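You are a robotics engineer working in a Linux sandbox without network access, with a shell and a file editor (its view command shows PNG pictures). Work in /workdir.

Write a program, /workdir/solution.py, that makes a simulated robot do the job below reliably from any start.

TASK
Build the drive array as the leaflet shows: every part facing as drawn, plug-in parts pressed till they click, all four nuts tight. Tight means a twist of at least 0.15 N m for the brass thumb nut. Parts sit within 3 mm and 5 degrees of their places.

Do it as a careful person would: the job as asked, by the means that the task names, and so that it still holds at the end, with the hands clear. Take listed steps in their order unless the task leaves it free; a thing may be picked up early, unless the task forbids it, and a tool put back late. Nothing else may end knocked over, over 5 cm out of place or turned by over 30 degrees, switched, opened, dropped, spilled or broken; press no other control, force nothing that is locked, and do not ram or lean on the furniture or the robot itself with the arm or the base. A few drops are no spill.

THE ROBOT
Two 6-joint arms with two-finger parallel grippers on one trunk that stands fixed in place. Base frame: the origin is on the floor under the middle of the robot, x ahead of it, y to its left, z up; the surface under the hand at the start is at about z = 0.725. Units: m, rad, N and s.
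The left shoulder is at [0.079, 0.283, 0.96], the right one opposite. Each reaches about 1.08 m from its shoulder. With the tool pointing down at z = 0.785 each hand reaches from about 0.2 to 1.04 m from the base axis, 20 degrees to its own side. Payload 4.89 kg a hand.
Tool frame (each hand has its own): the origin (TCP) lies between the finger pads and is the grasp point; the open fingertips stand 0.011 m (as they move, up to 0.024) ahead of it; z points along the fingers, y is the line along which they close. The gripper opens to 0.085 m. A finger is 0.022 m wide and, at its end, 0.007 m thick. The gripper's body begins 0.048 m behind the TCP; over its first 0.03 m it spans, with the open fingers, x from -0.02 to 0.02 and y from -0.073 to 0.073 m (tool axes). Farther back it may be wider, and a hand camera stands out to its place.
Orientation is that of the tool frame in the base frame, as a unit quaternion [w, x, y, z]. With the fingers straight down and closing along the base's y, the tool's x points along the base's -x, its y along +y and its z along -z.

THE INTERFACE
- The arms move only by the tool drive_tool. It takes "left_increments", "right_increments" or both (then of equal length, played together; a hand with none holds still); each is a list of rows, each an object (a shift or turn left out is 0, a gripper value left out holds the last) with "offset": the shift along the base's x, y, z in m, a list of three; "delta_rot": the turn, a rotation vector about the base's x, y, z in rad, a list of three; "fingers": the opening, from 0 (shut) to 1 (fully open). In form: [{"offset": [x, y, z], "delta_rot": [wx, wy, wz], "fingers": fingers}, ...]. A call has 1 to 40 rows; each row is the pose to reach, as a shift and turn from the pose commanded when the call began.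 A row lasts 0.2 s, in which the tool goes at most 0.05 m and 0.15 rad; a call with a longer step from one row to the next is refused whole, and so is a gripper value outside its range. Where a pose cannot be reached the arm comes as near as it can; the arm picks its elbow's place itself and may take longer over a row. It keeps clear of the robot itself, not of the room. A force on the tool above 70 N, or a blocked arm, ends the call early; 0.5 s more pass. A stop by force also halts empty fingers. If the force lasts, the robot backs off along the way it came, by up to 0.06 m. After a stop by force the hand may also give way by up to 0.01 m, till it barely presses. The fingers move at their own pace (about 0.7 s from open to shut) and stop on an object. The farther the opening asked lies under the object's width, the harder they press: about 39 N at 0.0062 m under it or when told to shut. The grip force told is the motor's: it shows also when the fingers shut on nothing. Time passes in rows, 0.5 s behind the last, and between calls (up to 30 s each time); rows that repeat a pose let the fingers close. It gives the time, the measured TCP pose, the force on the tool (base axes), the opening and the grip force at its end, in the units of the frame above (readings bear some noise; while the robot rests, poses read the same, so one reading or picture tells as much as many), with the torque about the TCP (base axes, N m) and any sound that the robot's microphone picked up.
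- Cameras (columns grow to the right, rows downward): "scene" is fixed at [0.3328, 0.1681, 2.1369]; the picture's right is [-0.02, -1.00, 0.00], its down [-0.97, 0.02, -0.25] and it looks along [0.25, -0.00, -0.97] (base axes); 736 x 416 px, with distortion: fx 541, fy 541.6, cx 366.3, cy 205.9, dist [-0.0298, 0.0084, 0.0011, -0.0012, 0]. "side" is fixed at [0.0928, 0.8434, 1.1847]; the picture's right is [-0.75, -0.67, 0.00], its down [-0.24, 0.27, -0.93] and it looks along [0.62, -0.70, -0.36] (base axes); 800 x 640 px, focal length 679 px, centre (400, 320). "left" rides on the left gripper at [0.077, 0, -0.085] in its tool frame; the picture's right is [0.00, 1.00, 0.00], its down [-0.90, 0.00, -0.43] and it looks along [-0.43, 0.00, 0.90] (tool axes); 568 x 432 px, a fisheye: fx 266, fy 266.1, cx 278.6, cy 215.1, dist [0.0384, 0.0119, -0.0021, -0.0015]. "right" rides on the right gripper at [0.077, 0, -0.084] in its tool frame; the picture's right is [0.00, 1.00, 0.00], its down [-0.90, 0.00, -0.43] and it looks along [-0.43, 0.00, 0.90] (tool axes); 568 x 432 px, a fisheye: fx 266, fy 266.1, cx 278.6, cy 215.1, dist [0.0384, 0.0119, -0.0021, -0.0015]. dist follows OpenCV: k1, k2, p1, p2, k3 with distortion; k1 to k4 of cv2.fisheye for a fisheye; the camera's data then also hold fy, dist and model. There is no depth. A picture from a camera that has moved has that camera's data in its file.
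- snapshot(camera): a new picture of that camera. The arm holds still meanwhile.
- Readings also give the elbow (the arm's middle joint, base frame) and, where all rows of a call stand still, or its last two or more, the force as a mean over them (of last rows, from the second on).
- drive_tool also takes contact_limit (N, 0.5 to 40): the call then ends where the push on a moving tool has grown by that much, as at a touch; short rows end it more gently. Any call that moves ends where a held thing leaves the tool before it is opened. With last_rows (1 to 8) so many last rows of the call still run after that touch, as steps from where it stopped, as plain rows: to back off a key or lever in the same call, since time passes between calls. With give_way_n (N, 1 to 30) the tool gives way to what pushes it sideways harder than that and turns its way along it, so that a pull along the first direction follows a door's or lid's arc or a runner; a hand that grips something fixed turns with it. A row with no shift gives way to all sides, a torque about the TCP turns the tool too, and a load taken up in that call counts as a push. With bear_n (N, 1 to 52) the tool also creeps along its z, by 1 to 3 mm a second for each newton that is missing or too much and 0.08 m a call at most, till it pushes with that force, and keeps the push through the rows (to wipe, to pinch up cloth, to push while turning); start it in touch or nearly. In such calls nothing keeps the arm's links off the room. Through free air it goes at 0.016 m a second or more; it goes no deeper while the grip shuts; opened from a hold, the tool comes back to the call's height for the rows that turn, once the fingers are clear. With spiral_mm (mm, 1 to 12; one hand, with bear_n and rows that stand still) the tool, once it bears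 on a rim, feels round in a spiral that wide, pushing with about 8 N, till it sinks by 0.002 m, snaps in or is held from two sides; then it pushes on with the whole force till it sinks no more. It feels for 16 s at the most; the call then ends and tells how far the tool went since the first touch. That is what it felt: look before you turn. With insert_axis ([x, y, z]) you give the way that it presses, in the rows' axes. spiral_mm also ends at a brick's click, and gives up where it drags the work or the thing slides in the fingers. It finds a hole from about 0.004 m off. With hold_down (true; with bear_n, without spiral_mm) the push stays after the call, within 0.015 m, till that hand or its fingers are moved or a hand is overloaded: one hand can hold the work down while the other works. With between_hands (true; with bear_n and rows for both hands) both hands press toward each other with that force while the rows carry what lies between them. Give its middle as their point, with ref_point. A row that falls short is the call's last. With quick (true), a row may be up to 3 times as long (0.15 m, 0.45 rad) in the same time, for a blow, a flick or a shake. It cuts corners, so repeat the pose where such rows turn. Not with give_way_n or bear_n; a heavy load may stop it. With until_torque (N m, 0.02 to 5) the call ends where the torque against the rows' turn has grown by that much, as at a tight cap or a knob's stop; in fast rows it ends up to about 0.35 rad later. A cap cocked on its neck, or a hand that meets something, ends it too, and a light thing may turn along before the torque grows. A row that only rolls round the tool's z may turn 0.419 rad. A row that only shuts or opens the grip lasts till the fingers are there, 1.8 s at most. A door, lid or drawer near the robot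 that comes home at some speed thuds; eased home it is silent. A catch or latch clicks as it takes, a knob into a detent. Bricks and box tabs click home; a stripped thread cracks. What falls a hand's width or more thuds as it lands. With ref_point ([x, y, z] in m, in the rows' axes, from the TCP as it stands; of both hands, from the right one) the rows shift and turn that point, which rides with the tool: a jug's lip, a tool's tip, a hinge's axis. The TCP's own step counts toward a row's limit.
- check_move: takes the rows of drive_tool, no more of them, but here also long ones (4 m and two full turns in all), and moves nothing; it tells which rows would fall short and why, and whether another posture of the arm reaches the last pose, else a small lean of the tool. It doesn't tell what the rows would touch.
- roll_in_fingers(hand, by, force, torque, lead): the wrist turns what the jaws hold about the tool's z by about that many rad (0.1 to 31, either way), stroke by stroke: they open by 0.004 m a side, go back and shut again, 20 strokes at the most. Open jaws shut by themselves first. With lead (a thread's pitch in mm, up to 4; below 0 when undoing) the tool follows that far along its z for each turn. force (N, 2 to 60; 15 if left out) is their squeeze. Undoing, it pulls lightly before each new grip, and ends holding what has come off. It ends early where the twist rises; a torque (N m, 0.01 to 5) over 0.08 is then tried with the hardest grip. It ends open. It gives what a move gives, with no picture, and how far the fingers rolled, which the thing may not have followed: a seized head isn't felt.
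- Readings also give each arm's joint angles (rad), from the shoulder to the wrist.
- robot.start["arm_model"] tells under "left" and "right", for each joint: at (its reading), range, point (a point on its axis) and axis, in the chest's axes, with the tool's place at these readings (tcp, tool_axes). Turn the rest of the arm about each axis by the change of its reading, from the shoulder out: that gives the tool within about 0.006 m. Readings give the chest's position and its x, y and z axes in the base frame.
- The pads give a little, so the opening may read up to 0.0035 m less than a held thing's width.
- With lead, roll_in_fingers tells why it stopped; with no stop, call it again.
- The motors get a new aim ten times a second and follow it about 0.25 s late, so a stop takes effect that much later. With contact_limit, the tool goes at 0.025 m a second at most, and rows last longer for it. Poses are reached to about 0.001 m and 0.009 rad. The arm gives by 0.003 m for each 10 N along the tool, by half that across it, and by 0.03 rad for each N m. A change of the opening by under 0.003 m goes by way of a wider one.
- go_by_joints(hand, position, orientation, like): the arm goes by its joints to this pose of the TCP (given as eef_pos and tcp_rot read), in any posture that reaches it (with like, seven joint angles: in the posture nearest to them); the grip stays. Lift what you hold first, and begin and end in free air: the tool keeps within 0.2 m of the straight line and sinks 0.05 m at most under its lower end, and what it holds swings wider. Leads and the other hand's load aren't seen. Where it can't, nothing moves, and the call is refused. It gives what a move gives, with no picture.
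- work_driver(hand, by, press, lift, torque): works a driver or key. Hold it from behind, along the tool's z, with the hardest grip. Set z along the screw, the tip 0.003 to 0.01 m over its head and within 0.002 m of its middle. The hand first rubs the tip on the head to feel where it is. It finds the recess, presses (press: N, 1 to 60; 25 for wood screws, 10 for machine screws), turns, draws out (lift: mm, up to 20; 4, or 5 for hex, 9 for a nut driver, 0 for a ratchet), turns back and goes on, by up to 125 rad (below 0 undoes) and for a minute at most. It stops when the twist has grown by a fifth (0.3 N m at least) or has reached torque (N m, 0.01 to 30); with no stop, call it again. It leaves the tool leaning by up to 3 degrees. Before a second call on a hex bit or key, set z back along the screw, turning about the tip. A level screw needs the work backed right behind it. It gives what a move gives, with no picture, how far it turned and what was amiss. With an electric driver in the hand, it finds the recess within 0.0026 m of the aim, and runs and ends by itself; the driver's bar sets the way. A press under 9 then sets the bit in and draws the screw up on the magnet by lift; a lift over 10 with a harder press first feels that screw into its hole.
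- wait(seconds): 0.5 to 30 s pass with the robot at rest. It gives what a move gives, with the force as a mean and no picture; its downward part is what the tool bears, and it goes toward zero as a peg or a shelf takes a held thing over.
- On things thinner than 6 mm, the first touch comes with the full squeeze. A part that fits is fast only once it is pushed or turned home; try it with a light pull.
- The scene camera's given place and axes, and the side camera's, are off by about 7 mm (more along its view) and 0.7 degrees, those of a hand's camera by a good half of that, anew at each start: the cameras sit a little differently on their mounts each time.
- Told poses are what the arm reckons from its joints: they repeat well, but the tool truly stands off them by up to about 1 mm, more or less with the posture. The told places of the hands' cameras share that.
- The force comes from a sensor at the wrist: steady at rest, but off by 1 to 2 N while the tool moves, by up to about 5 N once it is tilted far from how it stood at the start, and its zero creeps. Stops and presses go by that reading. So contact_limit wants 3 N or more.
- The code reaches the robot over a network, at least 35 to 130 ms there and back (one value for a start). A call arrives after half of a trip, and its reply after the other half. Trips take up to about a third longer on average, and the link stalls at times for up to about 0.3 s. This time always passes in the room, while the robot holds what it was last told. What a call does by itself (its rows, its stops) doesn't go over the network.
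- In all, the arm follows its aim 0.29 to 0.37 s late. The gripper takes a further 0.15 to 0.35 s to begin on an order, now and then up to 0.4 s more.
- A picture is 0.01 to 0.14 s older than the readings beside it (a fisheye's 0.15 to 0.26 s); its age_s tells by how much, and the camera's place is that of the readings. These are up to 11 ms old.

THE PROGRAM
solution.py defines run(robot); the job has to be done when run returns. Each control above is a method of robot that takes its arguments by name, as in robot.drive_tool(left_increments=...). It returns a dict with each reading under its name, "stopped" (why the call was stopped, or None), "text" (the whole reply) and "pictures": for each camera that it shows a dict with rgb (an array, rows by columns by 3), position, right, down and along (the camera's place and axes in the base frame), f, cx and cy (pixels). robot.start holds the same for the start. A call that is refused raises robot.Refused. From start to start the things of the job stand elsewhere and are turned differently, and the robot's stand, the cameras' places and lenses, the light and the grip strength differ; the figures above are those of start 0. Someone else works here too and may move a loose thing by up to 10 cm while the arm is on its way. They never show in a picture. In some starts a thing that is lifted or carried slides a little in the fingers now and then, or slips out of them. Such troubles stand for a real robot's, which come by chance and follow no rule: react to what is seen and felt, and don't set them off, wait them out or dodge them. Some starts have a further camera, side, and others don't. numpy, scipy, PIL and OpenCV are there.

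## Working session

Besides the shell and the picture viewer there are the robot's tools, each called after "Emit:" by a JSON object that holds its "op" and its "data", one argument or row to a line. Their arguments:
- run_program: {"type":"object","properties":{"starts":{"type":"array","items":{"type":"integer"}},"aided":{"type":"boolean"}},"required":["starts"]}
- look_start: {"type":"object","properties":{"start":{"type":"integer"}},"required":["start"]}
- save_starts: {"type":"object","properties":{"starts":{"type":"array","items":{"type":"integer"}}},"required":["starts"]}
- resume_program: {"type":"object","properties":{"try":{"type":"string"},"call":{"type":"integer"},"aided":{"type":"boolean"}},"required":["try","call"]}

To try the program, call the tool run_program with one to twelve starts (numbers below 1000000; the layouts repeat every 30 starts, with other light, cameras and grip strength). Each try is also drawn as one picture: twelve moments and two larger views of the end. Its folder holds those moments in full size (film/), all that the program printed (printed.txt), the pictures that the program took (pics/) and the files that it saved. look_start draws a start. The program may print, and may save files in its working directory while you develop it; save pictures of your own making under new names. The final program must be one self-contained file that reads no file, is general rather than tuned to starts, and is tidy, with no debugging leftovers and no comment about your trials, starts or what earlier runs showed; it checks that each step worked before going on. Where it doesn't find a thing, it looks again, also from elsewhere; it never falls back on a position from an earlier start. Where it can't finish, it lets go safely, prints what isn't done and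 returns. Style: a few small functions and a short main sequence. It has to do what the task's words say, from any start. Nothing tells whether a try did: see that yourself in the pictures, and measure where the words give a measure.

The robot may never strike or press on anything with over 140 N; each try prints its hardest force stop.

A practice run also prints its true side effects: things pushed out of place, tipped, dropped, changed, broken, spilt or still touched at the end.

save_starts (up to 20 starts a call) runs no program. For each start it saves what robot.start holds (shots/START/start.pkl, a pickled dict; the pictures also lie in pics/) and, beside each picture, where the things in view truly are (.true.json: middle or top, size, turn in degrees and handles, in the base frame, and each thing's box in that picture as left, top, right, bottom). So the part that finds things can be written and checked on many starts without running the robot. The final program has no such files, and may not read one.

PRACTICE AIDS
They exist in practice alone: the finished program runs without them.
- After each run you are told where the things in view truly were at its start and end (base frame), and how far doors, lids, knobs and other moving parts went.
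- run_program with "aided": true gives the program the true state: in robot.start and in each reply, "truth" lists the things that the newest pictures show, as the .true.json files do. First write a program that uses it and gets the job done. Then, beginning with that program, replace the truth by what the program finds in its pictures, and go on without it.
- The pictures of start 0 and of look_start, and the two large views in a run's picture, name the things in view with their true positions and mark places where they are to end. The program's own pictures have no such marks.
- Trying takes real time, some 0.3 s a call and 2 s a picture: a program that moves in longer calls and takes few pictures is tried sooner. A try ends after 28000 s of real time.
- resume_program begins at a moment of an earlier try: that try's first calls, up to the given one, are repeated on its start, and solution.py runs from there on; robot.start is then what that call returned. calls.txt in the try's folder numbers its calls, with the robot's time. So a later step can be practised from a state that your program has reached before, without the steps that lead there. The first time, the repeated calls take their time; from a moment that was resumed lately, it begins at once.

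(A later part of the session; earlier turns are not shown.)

```bash
cd /workdir; ls; wc -l src/*.py; cat build.sh; cat ed.py; ls runs 2>/dev/null | head -30
```

```text
ba.py
base_dev.py
build.sh
cal24.pkl
cal9.pkl
core.py
dbg.py
drops.py
dv.py
e1.py
ed.py
exp1.py
exp2.py
exp3.py
exp4.py
exp5.py
exp6.py
exp_head.py
faces.py
geo.py
leaf.py
lf.py
lg.py
m1.py
m2.py
m3.py
map.py
ortho.py
pics
pl.py
pp.sh
runs
rv.py
sheet.py
shots
show.py
solution.py
src
src_011
start0
sv.py
sv2.py
sweep.pkl
sweep.py
t1.py
t2.py
t3.py
t4.py
t5.py
t6.py
tr.py
v
v1.py
wb.py
why.py
   72 src/a_head.py
  246 src/b_models.py
  206 src/c_vision.py
  260 src/c_xfind.py
  136 src/d_arm.py
  230 src/f_plan.py
  188 src/g_bench.py
  280 src/h_steps.py
   25 src/z_main.py
 1643 total
#!/bin/bash
# build.sh: with logging;  build.sh final: without
cd /workdir; cat src/*.py dbg.py > core.py
if [ "$1" = final ]; then cat src/*.py | grep -v '# DBG$' > solution.py; else cp core.py solution.py; fi
def sub(fn,a,b,n=1):
    s=open(fn).read(); assert s.count(a)>=1,(fn,a); open(fn,'w').write(s.replace(a,b) if n==0 else s.replace(a,b,n))
def cut(fn,a,b,new):
    s=open(fn).read(); i=s.index(a); j=s.index(b,i+1) if b else len(s); open(fn,'w').write(s[:i]+new+s[j:])
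003_start0
004_start24
005_start9
006_start22
007_start22
008_start30
008_start31
008_start32
008_start33
008_start34
008_start35
008_start36
008_start37
008_start38
008_start39
008_start42
008_start58
009_start62
009_start63
009_start64
009_start65
009_start66
009_start69
009_start72
009_start74
009_start80
009_start82
009_start84
009_start88
010_start101
```

```bash
cd /workdir; cat src/a_head.py src/b_models.py
```

```text
"""Builds the drive array as its leaflet shows.

Every thing is a small model of coloured solids. The models are fitted to the edges in the
pictures to find the things, and the same models keep the hands clear of them. The kit's own
axes: x to the right, y to the back, z up, with the origin in the middle of the underside.
"""
import collections
import contextlib
import functools
import itertools

import cv2
import numpy as np
from scipy.optimize import least_squares
from scipy.spatial.transform import Rotation

MM = 0.001
TABLE = 0.725
X, Y, Z = np.eye(3)


class Trouble(Exception):
    """A step did not work."""


# ---------------------------------------------------------------- poses

def pose_of(place=(0, 0, 0), turn=(0, 0, 0)):
    pose = np.eye(4)
    pose[:3, :3] = Rotation.from_rotvec(turn).as_matrix()
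    pose[:3, 3] = place
    return pose


def shifted(pose, shift):
    return pose_of(shift) @ pose


def turned(pose, turn):
    """The pose turned about its own origin, by a rotation vector in the room's axes."""
    return pose_of(pose[:3, 3], turn) @ turn_of(pose)


def carry(pose, points):
    return np.asarray(points) @ pose[:3, :3].T + pose[:3, 3]


def turn_of(pose):
    return shifted(pose, -pose[:3, 3])


def turn_between(start, end):
    return Rotation.from_matrix(end[:3, :3] @ start[:3, :3].T).as_rotvec()


def swing_between(start, end):
    """The shortest turn from one direction to another."""
    normal = np.cross(start, end)
    return unit(normal) * np.arctan2(length(normal), start @ end)


def yaw_of(pose):
    return np.arctan2(pose[1, 0], pose[0, 0])


def unit(vectors):
    return vectors / (np.linalg.norm(vectors, axis=-1, keepdims=True) + 1e-12)


inverse = np.linalg.inv
length = np.linalg.norm


# ---------------------------------------------------------------- models (sizes in mm)

# Colours as shares of the table's white. UNSEEN solids hide things and are kept clear of,
# but their looks are not relied on.
WHITE, UNSEEN = (1, 1, 1), (np.nan,) * 3
BLACK, DARK, STEEL, BRIGHT = (.12, .12, .12), (.22, .22, .22), (.55, .56, .58), (.8, .8, .82)
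GREEN, CREAM, SLATE, BLUE = (.1, .32, .18), (.72, .68, .55), (.3, .37, .47), (.1, .27, .65)
YELLOW, BRASS, COPPER, ORANGE = (.95, .75, .1), (.7, .5, .12), (.55, .25, .12), (.75, .35, .12)
PURPLE, RED, CONTACTS = (.45, .17, .65), (.55, .12, .12), (.45, .38, .2)


def box(x, y, wide, deep, low, high, colour, round_about=-1):
    """A solid: a box, or a cylinder about the given axis."""
    return x - wide / 2, y - deep / 2, low, x + wide / 2, y + deep / 2, high, *colour, round_about


def frame(x, y, wide, deep, low, high, colour, wall=2.5):
    """Four walls, by their outer size."""
    return ([box(x + s * (wide - wall) / 2, y, wall, deep, low, high, colour) for s in (-1, 1)]
            + [box(x, y + s * (deep - wall) / 2, wide, wall, low, high, colour) for s in (-1, 1)])


def guides(x, y, wide, deep, low, high, colour, lips=8):
    """Two channels that hold an upright part by its ends, by their outer size."""
    return [solid for s in (-1, 1) for solid in (
        box(x + s * (wide - 2.5) / 2, y, 2.5, deep, low, high, colour),
        box(x + s * (wide - lips) / 2, y - deep / 2 + 1, lips, 2, low, high, colour),
        box(x + s * (wide - lips) / 2, y + deep / 2 - 1, lips, 2, low, high, colour))]


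def drive_cage(x, y, low, high, colour):
    """Two ribbed walls with four slots between them."""
    ribs = [(-28, 12.5), (0, 12.5), (28, 12.5), (-50.5, 2), (50.5, 2)]
    return [solid for s in (-1, 1) for solid in (
        box(x, y + s * 37.8, 103, 2, low, high, colour),
        *[box(x + at, y + s * 33.5, wide, 7, low, high, colour) for at, wide in ribs])]


class Model:
    """A set of solids."""

    def __init__(self, solids):
        rows = np.array(solids, float)
        self.low, self.high = rows[:, :3] * MM, rows[:, 3:6] * MM
        self.colour, self.round = rows[:, 6:9], rows[:, 9].astype(int)
        self.middles, self.halves = (self.low + self.high) / 2, (self.high - self.low) / 2
        self.middle = (self.low.min(0) + self.high.max(0)) / 2
        self.size = self.high.max(0) - self.low.min(0)
        self.radius = length(self.size) / 2

    def outline(self):
        """Points along the edges, and the tangents there."""
        seen = np.flatnonzero(np.isfinite(self.colour[:, 0]))
        return np.hsplit(np.vstack([self.edges(i, MM + self.radius / 70) for i in seen]), 2)

    def edges(self, i, spacing):
        middle, half, rows = self.middles[i], self.halves[i], []
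        for axis in range(3):
            a, b, c = np.roll(np.diag(half), -axis, axis=0)
            if self.round[i] < 0:
                count = int(2 * half[axis] / spacing)
                rows += [[*(middle + a * (2 * k + 1 - count) / count + b * s + c * t), *unit(a)]
                         for k in range(count) for s in (-1, 1) for t in (-1, 1)]
            elif self.round[i] == axis:
                for t in np.linspace(0, 2 * np.pi, max(12, int(7 * length(b) / spacing)), False):
                    rows += [[*(middle + a * s + b * np.cos(t) + c * np.sin(t)),
                              *unit(c * np.cos(t) - b * np.sin(t))] for s in (-1, 1)]
        return np.reshape(rows, (-1, 6))


POSTS = [(-106, 71), (106, -71), (106, 71), (-106, -71)]
SOLIDS = {
    'base': [
        box(0, 0, 200, 130, 0, 3, UNSEEN), box(0, 0, 231, 161, 3, 21.5, DARK),
        box(0, 0, 229.5, 159.5, 21, 22.6, GREEN),
        box(66.2, 28, 30, 30, 22, 26, BRIGHT),
        *frame(66.1, 28, 44.6, 44.6, 22, 31.5, BLACK, 2), *frame(66.1, 64.1, 55.3, 23.7, 22, 32.5, BLACK),
        *[solid for y in (-5.2, -26.2) for solid in (
            box(64, y, 72, 8.5, 22, 32.5, CREAM), *guides(64, y, 74.5, 10, 22, 42.5, CREAM, 6))],
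        box(64, -47.2, 48, 6.4, 22, 32.5, BLACK), *guides(64, -47.3, 76, 7.7, 22, 50.5, BLACK, 6),
        *frame(64, -69.6, 17.4, 10, 22, 35.5, BRIGHT, 2),
        *guides(-65, 50, 67, 21.6, 22, 51.5, BLACK), *guides(3, 50, 67, 21.6, 22, 51.5, BLACK),
        *guides(-38.2, -66.1, 119, 13, 22, 51.5, BLACK), *drive_cage(-40.2, -12, 22, 67, STEEL),
        *[box(x, -12, 9.8, 48.6, 22, 26.5, BLACK) for x in (-82, -54, -26, 2)],
        *[box(x, y, 11, 11, 22, 136, UNSEEN, 2) for x, y in POSTS],
        *[box(x, y, 6, 6, 136, 149, UNSEEN, 2) for x, y in POSTS]],
    'tray': [
        box(0, 0, 168, 150, 0, 8, SLATE), *guides(0, 60, 119, 12, 8, 20, SLATE),
        *[solid for x in (-41, 41) for solid in guides(x, 22, 67, 21, 8, 20, SLATE, 6)],
        *[solid for x in (-41, 41) for solid in guides(x, -56, 75, 10, 8, 20, SLATE)],
        *guides(-38, -20, 76, 8, 8, 20, SLATE), *frame(42, -20, 18, 11, 8, 18, SLATE)],
    'rack': [box(0, 0, 124, 86, 0, 8, SLATE), box(0, 0, 84, 60, 7, 8.2, BLACK), *drive_cage(0, 0, 8, 24, SLATE)],
    'battery': [box(0, 0, 50, 18, 0, 20, YELLOW), box(17.5, 0, 5, 18.4, 3, 20.2, BLACK)],
    'memory module': [box(0, 0, 68, 4, 5, 30, BLUE), box(0, 0, 68, 1.6, 0, 5, CONTACTS),
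                      box(0, -2, 35, 0.2, 10, 24, BRIGHT)],
    'heat sink': [box(0, 0, 40, 40, 0, 24, COPPER)],
    'boot stick': [box(0, 0, 17, 8, 12, 41, PURPLE), box(0, 0, 12, 4.5, 0, 12, BRIGHT),
                   box(0, -4, 8, 0.2, 18, 36, BRIGHT)],
    'controller card': [box(0, 0, 70, 1.6, 0, 54, RED), box(-12, -4, 30, 7, 15, 47, UNSEEN),
                        box(0, 0, 42, 1.7, 0, 4, CONTACTS), box(20, -1, 12, 1, 31, 43, BLACK)],
    'fan': [box(0, 0, 60, 15, 0, 60, BLACK), box(0, -7.5, 20, 0.4, 20, 40, ORANGE, 1)],
    'dust filter': [box(0, 0, 112, 6, 0, 56, WHITE), box(0, 0, 104, 6.2, 4, 52, DARK)],
    'drive': [box(0, 0, 9.5, 70, 0, 100, (.9, .9, .92)), box(4.5, 0, 0.6, 70, 0, 100, (.2, .26, .24)),
              box(-4.5, 0, 0.6, 70, 0, 82, (.62, .62, .62)), box(-4.5, 0, 0.6, 70, 82, 100, (.2, .38, .6))],
    'top plate': [
        box(0, 0, 230, 160, 0, 3, STEEL), box(0, 0, 93, 13, 20, 28, BLACK),
        *[box(x, 0, 12, 13, 3, 20, BLACK) for x in (-40, 40)],
        *[box(x, y, 4, 36, 2, 3.1, BLACK) for x in range(-81, 82, 9) for y in (-42, 42)],
        *[box(x, y, 8, 8, 0, 3.1, UNSEEN, 2) for x, y in POSTS]],
    'nut': [box(0, 0, 22, 22, 6, 14, BRASS, 2), box(0, 0, 15, 15, 0, 6, BRASS, 2),
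            box(0, 0, 6, 6, -0.1, 14.1, BLACK, 2)],
    'leaflet': [
        box(0, 0, 420, 300, -30, 0, WHITE), box(121, -105, 96, 66, 0, 0.1, STEEL),
        *[box(x, -30, 4, 258, 0, 0.1, DARK) for x in (-202, 40, 202)],
        *[box(x, 13, 4, 172, 0, 0.1, DARK) for x in (-121, -40, 121)],
        *[box(0, y, 404, 4, 0, 0.1, DARK) for y in (-142, -56, 30, 117)]],
    'wall': [box(0, 350, 4000, 60, 0, 2000, WHITE)],
}

# How many turns about the upright leave a part as it was.
SYMMETRY = {'heat sink': 2, 'top plate': 2, 'nut': 8}

# The turns that lay a part on each of its sides; the first leaves it upright.
RESTS = np.array([pose_of(turn=np.pi / 2 * turn) for turn in (0 * X, X, -X, Y, -Y, 2 * X)])

# What the tray and the rack hold, and where (mm).
HOLDS = {
    'tray': (('memory module', -41, -56, 8), ('memory module', 41, -56, 8),
             ('controller card', -38, -20, 8), ('boot stick', 42, -20, 8), ('dust filter', 0, 60, 8)),
    'rack': tuple(('drive', x, 0, 8) for x in (-42, -14, 14, 42)),
}


@functools.cache
def model_of(kind, load=()):
    """A thing's model, together with the parts that it carries."""
    return Model(SOLIDS[kind] + [np.add(solid, [*place, *place, 0, 0, 0, 0])
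                                 for part, *place in load for solid in SOLIDS[part]])


def fingertip(opening):
    """How far the fingertips stand ahead of the TCP (m) at this opening (m)."""
    return np.sqrt(0.0575 ** 2 - (opening / 2 - 0.0057) ** 2) - 0.033


@functools.cache
def gripper(opening):
    """The hand's solids in the tool frame."""
    pad, tip, swing = opening / 2 / MM, fingertip(opening) / MM, opening / 0.085
    solids = [box(0, 0, 40, 76, -100, -48, UNSEEN), box(-43, 0, 26, 30, -118, -80, UNSEEN),
              box(55, 0, 46, 10, -125, -102, UNSEEN), box(0, 0, 76, 44, -290, -98, UNSEEN),
              box(0, 0, 44, 76, -290, -98, UNSEEN), box(0, 0, 62, 62, -290, -98, UNSEEN)]
    outer = np.linspace((pad + 25, tip - 50), (55.5 + 7 * swing, -65 - 22 * swing), 7)
    inner = np.linspace((pad + 8, tip - 44), (13, -76), 7)
    for s in (-1, 1):
        solids += [box(0, s * (pad + 3.6), 22, 7.2, tip - 10, tip, UNSEEN),
                   box(0, s * (pad + 6), 22, 12, tip - 38, tip - 10, UNSEEN),
                   box(0, s * (pad + 14), 30, 20, tip - 52, tip - 38, UNSEEN),
                   *[box(0, s * y, 39, 14, z - 7, z + 7, UNSEEN) for y, z in inner[:5]],
                   box(0, s * 45, 30, 20, -92, -60, UNSEEN),
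                   *[box(0, s * y, 30, 15, z - 7, z + 7, UNSEEN) for y, z in outer]]
    return Model(solids)


CAMERA_BOX = Model([box(82, 0, 38, 28, -115, -81, UNSEEN)])


class Thing:
    """A thing at a pose. Its load lists the parts that it carries, as (kind, x, y, z).

    A fallen part may lie any way, and on top of other things.
    """

    def __init__(self, kind, pose, load=(), shape=None, fallen=False):
        self.kind, self.pose, self.load, self.shape, self.fallen = kind, pose, load, shape, fallen

    @property
    def model(self):
        return self.shape or model_of(self.kind, self.load)

    @property
    def middle(self):
        return carry(self.pose, self.model.middle)

    @property
    def rest(self):
        """Which of the RESTS the thing is nearest to."""
        return int(np.argmax(RESTS[:, 2, :3] @ self.pose[2, :3]))

    def at(self, pose):
        return Thing(self.kind, pose, self.load, self.shape, self.fallen)

    def part(self, slot):
        """The part in a slot of this thing, or, with no slot, the thing itself."""
        return Thing(slot[0], self.pose @ pose_of(np.array(slot[1:]) * MM)) if slot else self


def cast(origin, rays, things):
    """How far each ray goes, and the colour that it meets."""
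    depth, colour = np.full(len(rays), np.inf), np.ones((len(rays), 3))
    for thing in things:
        model, towards = thing.model, thing.middle - origin
        near = np.flatnonzero(length(np.cross(rays, towards), axis=1) < model.radius)
        if not near.size:
            continue
        start = carry(inverse(thing.pose), origin)
        way = (rays[near] @ thing.pose[:3, :3]).T[:, :, None] + 1e-12
        a, b = (model.low - start).T[:, None] / way, (model.high - start).T[:, None] / way
        enter, leave = np.minimum(a, b).max(0), np.maximum(a, b).min(0)
        for i in np.flatnonzero(model.round >= 0):
            across = np.arange(3) != model.round[i]
            off, flat = (start - model.middles[i])[across], way[across, :, 0]
            square = (flat ** 2).sum(0)
            closest = -off @ flat / square
            chord = closest ** 2 - (off @ off - model.halves[i][across][0] ** 2) / square
            chord = np.sign(chord) * np.sqrt(abs(chord))
            enter[:, i] = np.maximum(enter[:, i], closest - chord)
            leave[:, i] = np.minimum(leave[:, i], closest + chord)
        enter[(enter > leave) | (enter < 0)] = np.inf
        first, reach = enter.argmin(1), enter.min(1)
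        nearer = reach < depth[near]
        depth[near[nearer]], colour[near[nearer]] = reach[nearer], model.colour[first[nearer]]
    return depth, colour


def gap(thing, others, enough=0.02):
    """The least gap between a thing and the others (below 0 where they overlap)."""
    least, mine, middles = enough, thing.pose[:3, :3].T, carry(thing.pose, thing.model.middles)
    for other in others:
        theirs, model = other.pose[:3, :3].T, other.model
        apart = abs(carry(inverse(other.pose), middles) - model.middle) - model.size / 2
        near = (apart - thing.model.halves @ abs(mine @ theirs.T)).max(1) < least
        if near.any():
            crossed = np.cross(mine[:, None], theirs).reshape(9, 3)
            axes = np.vstack([mine, theirs, unit(crossed[length(crossed, axis=1) > 0.01])]).T
            apart = (middles[near] @ axes)[:, None] - carry(other.pose, model.middles) @ axes
            spans = (thing.model.halves[near] @ abs(mine @ axes))[:, None] + model.halves @ abs(theirs @ axes)
            least = min(least, (abs(apart) - spans).max(2).min())
    return least


def lowest(things):
    return min((carry(thing.pose, thing.model.middles)[:, 2]
                - thing.model.halves @ abs(thing.pose[2, :3])).min() for thing in things)
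```

```bash
cd /workdir; cat src/c_vision.py src/c_xfind.py
```

```text
# ---------------------------------------------------------------- fitting models to pictures

class View:
    """A picture, scaled so that the table is white, with its camera."""

    def __init__(self, picture, mount=None, hands=()):
        self.told = pose_of(picture['position'])
        self.told[:3, :3] = Rotation.from_matrix(
            np.column_stack([picture[axis] for axis in ('right', 'down', 'along')])).as_matrix()
        self.pose, self.hands = self.told if mount is None else self.told @ mount, list(hands)
        self.focus = np.array([picture['f'], picture.get('fy', picture['f'])])
        self.centre = np.array([picture['cx'], picture['cy']])
        self.fisheye = picture.get('model') == 'fisheye'
        self.dist = np.array(picture.get('dist', np.zeros(5)), float)
        rgb = cv2.GaussianBlur(picture['rgb'].astype(np.float32), (0, 0), 0.7)
        pixels = rgb[::4, ::4].reshape(-1, 3)
        lightness = pixels.min(1)
        low, high = np.percentile(lightness, (80, 92))
        self.image = rgb / np.median(pixels[(lightness >= low) & (lightness <= high)], axis=0)

    @property
    def eye(self):
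        return self.pose[:3, 3]

    def distort(self, flat):
        """Points of the ideal picture plane as the lens shows them."""
        k, square = self.dist, (flat ** 2).sum(-1, keepdims=True)
        if self.fisheye:
            return flat * (1 + square * (k[0] + square * (k[1] + square * (k[2] + square * k[3]))))
        return (flat * (1 + square * (k[0] + square * (k[1] + square * k[4])))
                + 2 * flat * (flat @ k[[3, 2]])[..., None] + square * k[[3, 2]])

    def project(self, points):
        local = (points - self.eye) @ self.pose[:3, :3]
        flat, ahead = local[..., :2], local[..., 2:]
        if self.fisheye:
            flat = unit(flat) * np.arctan2(length(flat, axis=-1, keepdims=True), ahead)
        else:
            flat = flat / np.maximum(ahead, 1e-3)
        return self.distort(flat) * self.focus + self.centre

    def rays(self, pixels):
        shown = flat = (pixels - self.centre) / self.focus
        for _ in range(6):
            flat = flat + shown - self.distort(flat)
        angle = length(flat, axis=-1, keepdims=True)
        angle = angle if self.fisheye else np.arctan(angle)
        return np.concatenate([unit(flat) * np.sin(angle), np.cos(angle)], -1) @ self.pose[:3, :3].T

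    def inside(self, pixels):
        inside = ((pixels > 3) & (pixels < np.array(self.image.shape[1::-1]) - 4)).all(-1)
        return inside & (length(pixels - self.centre, axis=-1) < 280) if self.fisheye else inside

    def colours(self, pixels):
        pixels = np.asarray(pixels, np.float32)
        return cv2.remap(self.image, pixels, None, cv2.INTER_LINEAR, borderMode=cv2.BORDER_REPLICATE)

    def shows(self, points):
        """The colour seen towards each point, and whether it is in the picture."""
        pixels = self.project(points)
        return self.colours(pixels.reshape(-1, *pixels.shape[-2:])).reshape(points.shape), self.inside(pixels)

    def expects(self, points, things):
        """For each point: whether the things hide it, the colour they show, how steeply it is seen."""
        away = points - self.eye
        depth, colour = cast(self.eye, unit(away).reshape(-1, 3), [*things, *self.hands])
        hidden = depth.reshape(away.shape[:-1]) < length(away, axis=-1) - 0.005
        return hidden, colour.reshape(away.shape), -unit(away)[..., 2]


class Edges:
    """The edge points of a thing that a view should show, with the change of colour at each."""

    def __init__(self, view, thing, others):
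        local, tangents = thing.model.outline
        points = carry(thing.pose, local)
        pixels = view.project(points)
        along = view.project(points + 1e-4 * tangents @ thing.pose[:3, :3].T) - pixels
        normals = unit(along[:, ::-1] * (1, -1))
        scene, keep = [thing, *others, *view.hands], np.flatnonzero(view.inside(pixels))
        away = points[keep] - view.eye
        keep = keep[cast(view.eye, unit(away), scene)[0] > length(away, axis=1) - 0.4 * MM]
        before, after = (cast(view.eye, view.rays(pixels[keep] + s * normals[keep]), scene)[1]
                         for s in (-0.8, 0.8))
        clear = length(after - before, axis=1) > 0.1
        self.view, self.change = view, (after - before)[clear]
        self.local, self.normals = local[keep[clear]], normals[keep[clear]]

    def offsets(self, pose):
        return (self.view.project(carry(pose, self.local)) * self.normals).sum(1)

    def profile(self, pose, span):
        """How well the picture shows each edge, at half-pixel steps across it (0 to 1)."""
        steps = np.arange(-span - 2, span + 3)[:, None] / 2
        pixels = self.view.project(carry(pose, self.local))[:, None] + steps * self.normals[:, None]
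        colours = self.view.colours(pixels)
        change = np.einsum('nsc,nc->ns', colours[:, 4:] - colours[:, :-4], unit(self.change))
        return np.maximum(change, 0) / (abs(change) + 0.04 + 0.15 * length(self.change, axis=1)[:, None])

    def nearest(self, pose, span):
        """The offset (pixels) and strength of the best edge near each point."""
        profile = self.profile(pose, span + 1)
        steps = np.arange(-span, span + 1)
        left, middle, right = profile[:, :-2], profile[:, 1:-1], profile[:, 2:]
        peaks = middle * ((middle >= left) & (middle > right))
        best = (peaks * (1 - 0.5 * (steps / span) ** 2)).argmax(1)
        rows = np.arange(len(best)), best
        fine = (right - left)[rows] / np.maximum((2 * middle - left - right)[rows], 1e-6) / 2
        return (steps[best] + np.clip(fine, -0.5, 0.5)) / 2, peaks[rows]


def visible_edges(thing, views, others):
    return [edges for view in views if len((edges := Edges(view, thing, others)).local)]


def moved(thing, freedoms, amounts):
    """The thing's pose after shifts and turns about its middle (rows of six, the room's axes)."""
    step = amounts @ freedoms
    return pose_of(thing.middle + step[:3], step[3:]) @ shifted(thing.pose, -thing.middle)


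def slopes(thing, seen, freedoms):
    """How far each edge point moves across its edge for each freedom (pixels)."""
    return np.vstack([np.column_stack([
        (edges.offsets(moved(thing, freedoms, 0.01 * one)) - edges.offsets(thing.pose)) / 0.01
        for one in np.eye(len(freedoms))]) for edges in seen])


def search(thing, views, others, freedoms):
    """Tries a grid over up to three freedoms; gives the best pose and its mean edge strength."""
    seen = visible_edges(thing, views, others)
    if sum(len(edges.local) for edges in seen) < 12:
        return thing, 0.0
    slope = slopes(thing, seen, freedoms)
    counts = np.clip(np.percentile(abs(slope), 90, axis=0) / 1.2, 1, 9 if len(freedoms) > 2 else 35)
    grid = np.array(list(itertools.product(*[np.linspace(-1, 1, 2 * int(n) + 1) for n in counts])))
    span, every = int(min(2 * abs(slope).sum(1).max(), 120)) + 2, len(slope) // 400 + 1
    profile = np.vstack([edges.profile(thing.pose, span) for edges in seen])[::every]
    at = np.clip(np.rint(2 * grid @ slope[::every].T).astype(int) + span, 0, 2 * span)
    scores = profile[np.arange(len(profile)), at].mean(1)
    return thing.at(moved(thing, freedoms, grid[scores.argmax()])), scores.max()


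def weighted_step(slope, offsets, strengths, sofar):
    """A robust least-squares step, drawn gently towards the first guess."""
    step = np.zeros(slope.shape[1])
    for scale in (2.0, 1.0, 0.7, 0.7):
        weights = strengths ** 2 / (1 + ((offsets - slope @ step) / scale) ** 2) ** 2
        step = np.linalg.solve(slope.T * weights @ slope + np.eye(len(step)),
                               slope.T * weights @ offsets - sofar)
    return step


def refine(thing, views, others, freedoms):
    """Settles the model on the edges; gives it and the share of its edges that are found."""
    sofar = np.zeros(len(freedoms))
    for span in (7, 5, 3):
        seen = visible_edges(thing, views, others)
        if sum(len(edges.local) for edges in seen) < 12:
            return thing, 0.0
        for _ in range(2):
            offsets, strengths = np.hstack([edges.nearest(thing.pose, span) for edges in seen])
            slope = slopes(thing, seen, freedoms)
            step = weighted_step(slope, offsets, strengths, sofar)
            thing, sofar = thing.at(moved(thing, freedoms, step)), sofar + step
    return thing, np.mean((abs(offsets - slope @ step) < 1.2) & (strengths > 0.35))


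def on_table(shift, turn):
    return np.diag([shift, shift, 0, 0, 0, turn])[[0, 1, 5]]


def any_way(shift, turn):
    return np.diag([shift] * 3 + [turn] * 3)


def fit(thing, views, others, freedoms):
    """Settles the model both from where it is and from the best place of a grid; gives the better fit."""
    searched = search(search(thing, views, others, freedoms)[0], views, others, freedoms / 4)[0]
    return max((refine(one, views, others, freedoms) for one in (searched, thing)), key=lambda pair: pair[1])


def calibrate(views, thing, others):
    """Finds the camera's error on its mount, and the thing's pose, from views from several sides."""
    marks = []
    for view in views:
        seen = fit(thing, [view], others, on_table(0.016, 0.05))[0]
        seen, share = refine(seen, [view], others, any_way(0.005, 0.02))
        if share > 0.45:
            edges = Edges(view, seen, others)
            offsets, strengths = edges.nearest(seen.pose, 3)
            marks.append((edges, edges.offsets(seen.pose) + offsets, strengths))
    if len(marks) < 3:
        raise Trouble(f'the {thing.kind} is not seen well enough')

    def misses(amounts):
        pose = moved(thing, on_table(1, 1), amounts[6:])
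        for view in views:
            view.pose = view.told @ pose_of(amounts[:3], amounts[3:6])
        return np.concatenate([amounts[:6] / 0.002, *[
            (edges.offsets(pose) - found) * strengths for edges, found, strengths in marks]])

    amounts = least_squares(misses, np.zeros(9), x_scale=0.01).x
    amounts = least_squares(misses, amounts, x_scale=0.01, loss='cauchy', f_scale=0.5).x
    return pose_of(amounts[:3], amounts[3:6]), thing.at(moved(thing, on_table(1, 1), amounts[6:]))

# ---------------------------------------------------------------- finding things

# The patch that gives a thing away: its colour, its height and its half width (mm).
MARKS = {'base': (GREEN, 23, 70), 'tray': (SLATE, 8, 60), 'rack': (SLATE, 30, 50),
         'top plate': (STEEL, 3, 60), 'heat sink': (COPPER, 18, 16), 'battery': (YELLOW, 15, 11),
         'fan': (BLACK, 35, 14), 'nut': (BRASS, 11, 8), 'memory module': (BLUE, 12, 18),
         'boot stick': (PURPLE, 12, 9), 'controller card': (RED, 12, 25), 'dust filter': (DARK, 12, 30),
         'drive': ((.3, .36, .38), 15, 30)}
LEANS = {'fan': (0, 1.05, -1.05)}
PITCHES = {'rack': 0.028, 'top plate': 0.009}
SURE, CERTAIN = 0.35, {'fan': 0.7, 'rack': 0.38}
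SPREAD = np.random.default_rng(0).uniform(-0.5, 0.5, (600, 3))


def spots_in(thing, count, margin=0.0):
    return carry(thing.pose, thing.model.middle + (thing.model.size + margin) * SPREAD[:count])


def table_grid(centre, reach, cell, height=0.0):
    steps = np.arange(-reach, reach + cell / 2, cell)
    return np.stack(np.meshgrid(centre[0] + steps, centre[1] + steps, TABLE + height), -1)[:, :, 0]


def tone(colours):
    """Hue and saturation, with lightness counting for less."""
    level = np.mean(colours, -1, keepdims=True)
    return np.concatenate([(colours - level) / (level + 0.1), 0.4 * np.log(level + 0.1)], -1)


def likeness(seen, colour, behind):
    """Near 1 where what is seen differs from what lies behind as the colour does, else near 0."""
    change, expected = tone(seen) - tone(behind), tone(colour) - tone(behind)
    aligned = np.maximum((unit(change) * unit(expected)).sum(-1), 0) ** 8
    ratio = length(change, axis=-1) / (length(expected, axis=-1) + 0.02)
    return aligned * np.minimum(np.minimum(1.6 * ratio, 2 / (ratio + 0.01)), 1)


def agreement(thing, views, others):
    """How well the pictures show the thing's colours in its place (0 to 1)."""
    spots, likes = spots_in(thing, 600), []
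    for view in views:
        colour, behind = view.expects(spots, [thing, *others])[1], view.expects(spots, others)[1]
        seen, inside = view.shows(spots)
        likes += list(likeness(seen, colour, behind)[inside & (length(colour - behind, axis=1) > 0.15)])
    return np.mean(likes) if len(likes) > 30 else 0.0


def in_sight(thing, view, others):
    """The share of a thing that a view shows."""
    spots = spots_in(thing, 60)
    return np.mean(view.shows(spots)[1] & ~view.expects(spots, others)[0])


def bare(places, radius, views, others):
    """The share of a ring around each place that shows the white table or a known thing."""
    angles = np.linspace(0, 2 * np.pi, 12, False)[:, None]
    rings = places[:, None] * (1, 1, 0) + radius * (np.cos(angles) * X + np.sin(angles) * Y) + TABLE * Z
    white, weight = 0.0, 0.01
    for view in views:
        (seen, inside), (hidden, behind, steep) = view.shows(rings), view.expects(rings, others)
        worth = inside * np.where(hidden, 0.2, 1) * steep * np.isfinite(behind[..., 0])
        white += worth * (hidden | (seen.min(-1) > np.maximum(0.55, 0.8 * seen.max(-1))))
        weight += worth
    return (white / weight).mean(1)


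def patches(kind, views, others, centre, reach):
    """The places, likeliest first, of a thing's patch of colour that no other thing accounts for."""
    colour, height, half = MARKS[kind]
    cell = max(half * MM / 3, reach / 120)
    grid, like, weight = table_grid(centre, reach, cell, height * MM), 0, 0.3
    for view in views:
        (seen, inside), (hidden, behind, steep) = view.shows(grid), view.expects(grid, others)
        like += (inside & ~hidden) * steep * np.nan_to_num(likeness(seen, np.array(colour), behind))
        weight += (inside & ~hidden) * steep
    near, wide = (cv2.GaussianBlur(like / weight, (0, 0), spread * half * MM / cell) for spread in (0.7, 2.2))
    stands_out = near - 1.3 * wide
    peaks = (stands_out == cv2.dilate(stands_out, np.ones((7, 7)))) & (stands_out > 0.015)
    places = grid[peaks][np.argsort(-stands_out[peaks])]
    return places[bare(places, model_of(kind).radius + 0.015, views, others) > 0.3] if len(places) else []


def placed(thing, middle, turn):
    return thing.at(pose_of(middle) @ turn @ pose_of(-thing.model.middle))


def stood(thing, place, turn):
    """The thing turned as given, with its middle over a place, resting at the table's height."""
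    return placed(thing, place + (TABLE - lowest([placed(thing, place, turn)])) * Z, turn)


def settled(thing):
    """The thing laid level, and on the table, if it all but lies so. A nut on its side gets a level x."""
    if thing.kind == 'nut' and abs(thing.pose[2, 2]) < 0.9:
        thing = thing.at(thing.pose @ pose_of(turn=np.arctan2(-thing.pose[2, 0], thing.pose[2, 1]) * Z))
    swing = swing_between(thing.pose[:3, :3] @ RESTS[thing.rest, 2, :3], Z)
    if length(swing) > max(0.07, 0.003 / thing.model.radius):
        return thing
    level = placed(thing, thing.middle, pose_of(turn=swing) @ turn_of(thing.pose))
    return stood(thing, thing.middle, turn_of(level.pose)) if lowest([level]) < TABLE + 0.0025 else level


def best_views(thing, views, others):
    """The views that show the most of a thing."""
    worths = [in_sight(thing, view, others) ** 2 / length(thing.middle - view.eye) for view in views]
    count = 5 if thing.kind == 'nut' or thing.fallen else 3
    return [views[k] for k in np.argsort(worths)[::-1][:count] if worths[k] >= 0.4 * max(worths)]


def slid(thing, views, others, reach):
    """The thing slid over the table to where the pictures are most like it, and how like that is."""
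    spots, likes = spots_in(thing, 200, 0.025), 0
    shifts = (table_grid((0, 0), 4, 1) * (reach / 4, reach / 4, 0)).reshape(-1, 3)
    for view in views:
        expected = tone(view.expects(spots, [thing, *others])[1])
        known = np.isfinite(expected[:, 0]) & view.shows(spots)[1]
        if known.sum() > 30:
            seen = tone(view.shows(spots[known] + shifts[:, None])[0])
            seen, expected = (a - a.mean(-2, keepdims=True) for a in (seen, expected[known]))
            likes += unit(seen.reshape(len(shifts), -1)) @ unit(expected.ravel()) / len(views)
    return thing.at(shifted(thing.pose, shifts[np.argmax(likes)])), np.max(likes)


def facing(thing, views, others, lead):
    """The thing, which starts with a lead, or the same turned half round: whichever the hues show."""
    twin, spots = thing.at(thing.pose @ pose_of(turn=np.pi * Z)), spots_in(thing, 600)
    for view in views:
        seen, inside = view.shows(spots)
        seen, own, other = (tone(colours)[inside, :3] for colours in (
            seen, *(view.expects(spots, [one, *others])[1] for one in (thing, twin))))
        lead += np.nansum(length(seen - other, axis=1) - length(seen - own, axis=1))
        lead += 2 * np.nansum(seen * (own - other))
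    return thing if lead >= 0 else twin


def finned(sink, views):
    """The heat sink, turned so that its fins run along its y."""
    top, lead = carry(sink.pose, table_grid((0, 0), 0.015, MM, sink.model.size[2] - TABLE)), 0.0
    for view in views:
        seen, inside = view.shows(top)
        along_x, along_y = (np.median(abs(np.diff(seen.sum(-1).mean(axis), 2))) for axis in (0, 1))
        lead += (along_x - along_y) * inside.all()
    return sink if lead >= 0 else sink.at(sink.pose @ pose_of(turn=np.pi / 2 * Z))


def judged(thing, views, others, freedoms, lead=0.0):
    """The thing fitted to the pictures' edges, and how sure it is that it is there (0 to 1)."""
    thing, share = fit(thing, views, others, freedoms)
    if thing.kind in ('rack', 'battery', 'fan') and (twin := facing(thing, views, others, lead)) is not thing:
        thing, share = refine(twin, views, others, freedoms)
    for step in np.array([1, -1]) * PITCHES[thing.kind] if thing.kind in PITCHES else ():
        while (beside := refine(thing.at(thing.pose @ pose_of(step * X)), views, others, freedoms))[1] > share:
            thing, share = beside
    if thing.kind == 'fan' or thing.fallen:
        thing = settled(refine(thing, views, others, any_way(0.006, 0.15))[0])
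        thing, share = refine(thing, views, others, freedoms)
    if thing.kind == 'heat sink':
        thing = finned(thing, views)
    thing.parts=(share,agreement(thing, views, others))  # DBG
    plausible = gap(thing, others) > -0.012 and max(in_sight(thing, view, others) for view in views) > 0.45
    return thing, share * np.sqrt(agreement(thing, views, others)) * plausible


def colour_gauge(view, others, place, reach):
    """A function that tells how much better a thing near a place accounts for the colours than the others do."""
    corners = view.project(place + reach * np.vstack([np.eye(3), -np.eye(3)]))
    low, high = np.clip([corners.min(0), corners.max(0)], 0, view.image.shape[1::-1])
    pixels = np.stack(np.meshgrid(*np.linspace(low, high, 56).T), -1)
    rays, inside = view.rays(pixels).reshape(-1, 3), view.inside(pixels).ravel()
    farthest, behind = cast(view.eye, rays, [*others, *view.hands])
    known = tone(behind)
    changes = tone(view.colours(pixels)).reshape(-1, 4) - known

    def gain(thing, worst):
        depth, colour = cast(view.eye, rays, [thing])
        hit = inside & (depth < farthest)
        change, expected = changes[hit], tone(colour[hit]) - known[hit]
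        ratio = np.clip((change * expected).sum(1) / ((expected ** 2).sum(1) + 1e-6), 0.5, 1.4)[:, None]
        before, after = np.minimum(length([change, change - ratio * expected], axis=2), 0.5)
        return np.nansum(np.maximum(before - after, worst))

    return gain


def climbed(things, merit, random):
    """The best of the things after random steps uphill; the steps shrink, and so does the field."""
    field = [(merit(thing), thing) for thing in things]
    for count, scale in zip(np.repeat((24, 12, 6, 3, 1), 3), np.geomspace(1, 0.04, 15)):
        field = sorted(field, key=lambda pair: -pair[0])[:count]
        for k in np.arange(96) % count:
            best, thing = field[k]
            thing = thing.at(moved(thing, any_way(thing.model.radius / 7, 0.3), scale * random.normal(size=6)))
            thing = thing.at(shifted(thing.pose, max(TABLE - lowest([thing]), 0) * Z))
            if (worth := merit(thing)) > best:
                field[k] = worth, thing
    return field[0][1]


def tumbled(thing, place, views, others):
    """The part, lying any way near a place, as it best accounts for the pictures' colours.

    Of poses that look alike, the one that is least turned from the part's last is taken.
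    """
    random = np.random.default_rng(0)
    cube = [pose_of(turn=turn) for turn in Rotation.create_group('O').as_rotvec()]
    gauges = [colour_gauge(view, others, place, thing.model.radius + 0.03) for view in views]

    def merit(one, worst):
        return sum(gauge(one, worst) for gauge in gauges) * (1 - 0.012 * length(turn_between(thing.pose, one.pose)))

    starts = [placed(thing, place + random.uniform((-0.02, -0.02, -0.01), (0.02, 0.02, 0.045)),
                     pose_of(turn=random.uniform(0, 7) * Z) @ random.choice(RESTS)) for _ in range(800)]
    best = climbed([thing, *starts], lambda one: merit(one, -0.1), random)
    starts = [placed(thing, best.middle, turn_of(best.pose) @ turn) for turn in cube]
    return climbed(starts, lambda one: merit(one, -0.5), random)


def find_at(thing, place, views, others):
    """The thing as it fits best near a place, turned any way, and how sure that is."""
    turns, radius, found = 24, thing.model.radius, [(thing, 0.0)]
    if thing.fallen:
        seen, sure = judged(tumbled(thing, place, views, others), views, others, on_table(0.004, 0.1), lead=25)
        found.append((seen, 1.3 * sure))
    for lean in LEANS.get(thing.kind, [0]):
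        if max(sure for _, sure in found) > 0.7:
            break
        guesses = [stood(thing, place, pose_of(turn=2 * np.pi * k / turns * Z) @ pose_of(turn=lean * X))
                   for k in range(turns // SYMMETRY.get(thing.kind, 1))]
        for reach, shown, keep in ((0.01 + 0.55 * radius, views[:2], 8), (0.004 + 0.2 * radius, views, 3)):
            ranked = sorted((slid(guess, shown, others, reach) for guess in guesses), key=lambda pair: -pair[1])
            guesses = [guess for guess, like in ranked[:keep] if like > max(0.2, 0.8 * ranked[0][1])]
        found += [judged(guess, views, others, on_table(0.004 + radius / 20, np.pi / turns)) for guess in guesses]
    return max(found, key=lambda pair: pair[1])


def find_all(thing, count, views, others, centre, reach):
    """Up to so many things of a kind within reach of a place on the table."""
    certain, likely = [], []
    thing.spare=[]  # DBG
    for place in patches(thing.kind, views, others, centre, reach)[:6 + 3 * count]:
        if len(certain) < count and all(length(place - one.middle) > one.model.radius for one in certain):
            shown = best_views(stood(thing, place, np.eye(4)), views, others + certain)
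            one, sure = find_at(thing, place, shown, others + certain)
            if sure > CERTAIN.get(thing.kind, 0.45):
                certain.append(one)
            elif sure > SURE:
                likely.append((sure, one))
            else: thing.spare.append(one)  # DBG
    found = certain + [one for _, one in sorted(likely, key=lambda pair: -pair[0])]
    thing.spare+=found[count:]  # DBG
    return [one for k, one in enumerate(found) if gap(one, found[:k]) > -0.006][:count]


def find_leaflet(base, views, offsets):
    """The leaflet, which leans back behind the base, near one of these offsets along it."""
    upright = base.pose @ pose_of((0, 0.126, 0), 1.016 * X) @ pose_of(0.15 * Y)
    leeway = np.hstack([base.pose[:3, :2].T * [[0.025], [0.02]], np.zeros((2, 3))])
    return max((search(Thing('leaflet', upright @ pose_of(x * X)), views, [base], leeway)
                for x in offsets), key=lambda found: found[1])[0]
```

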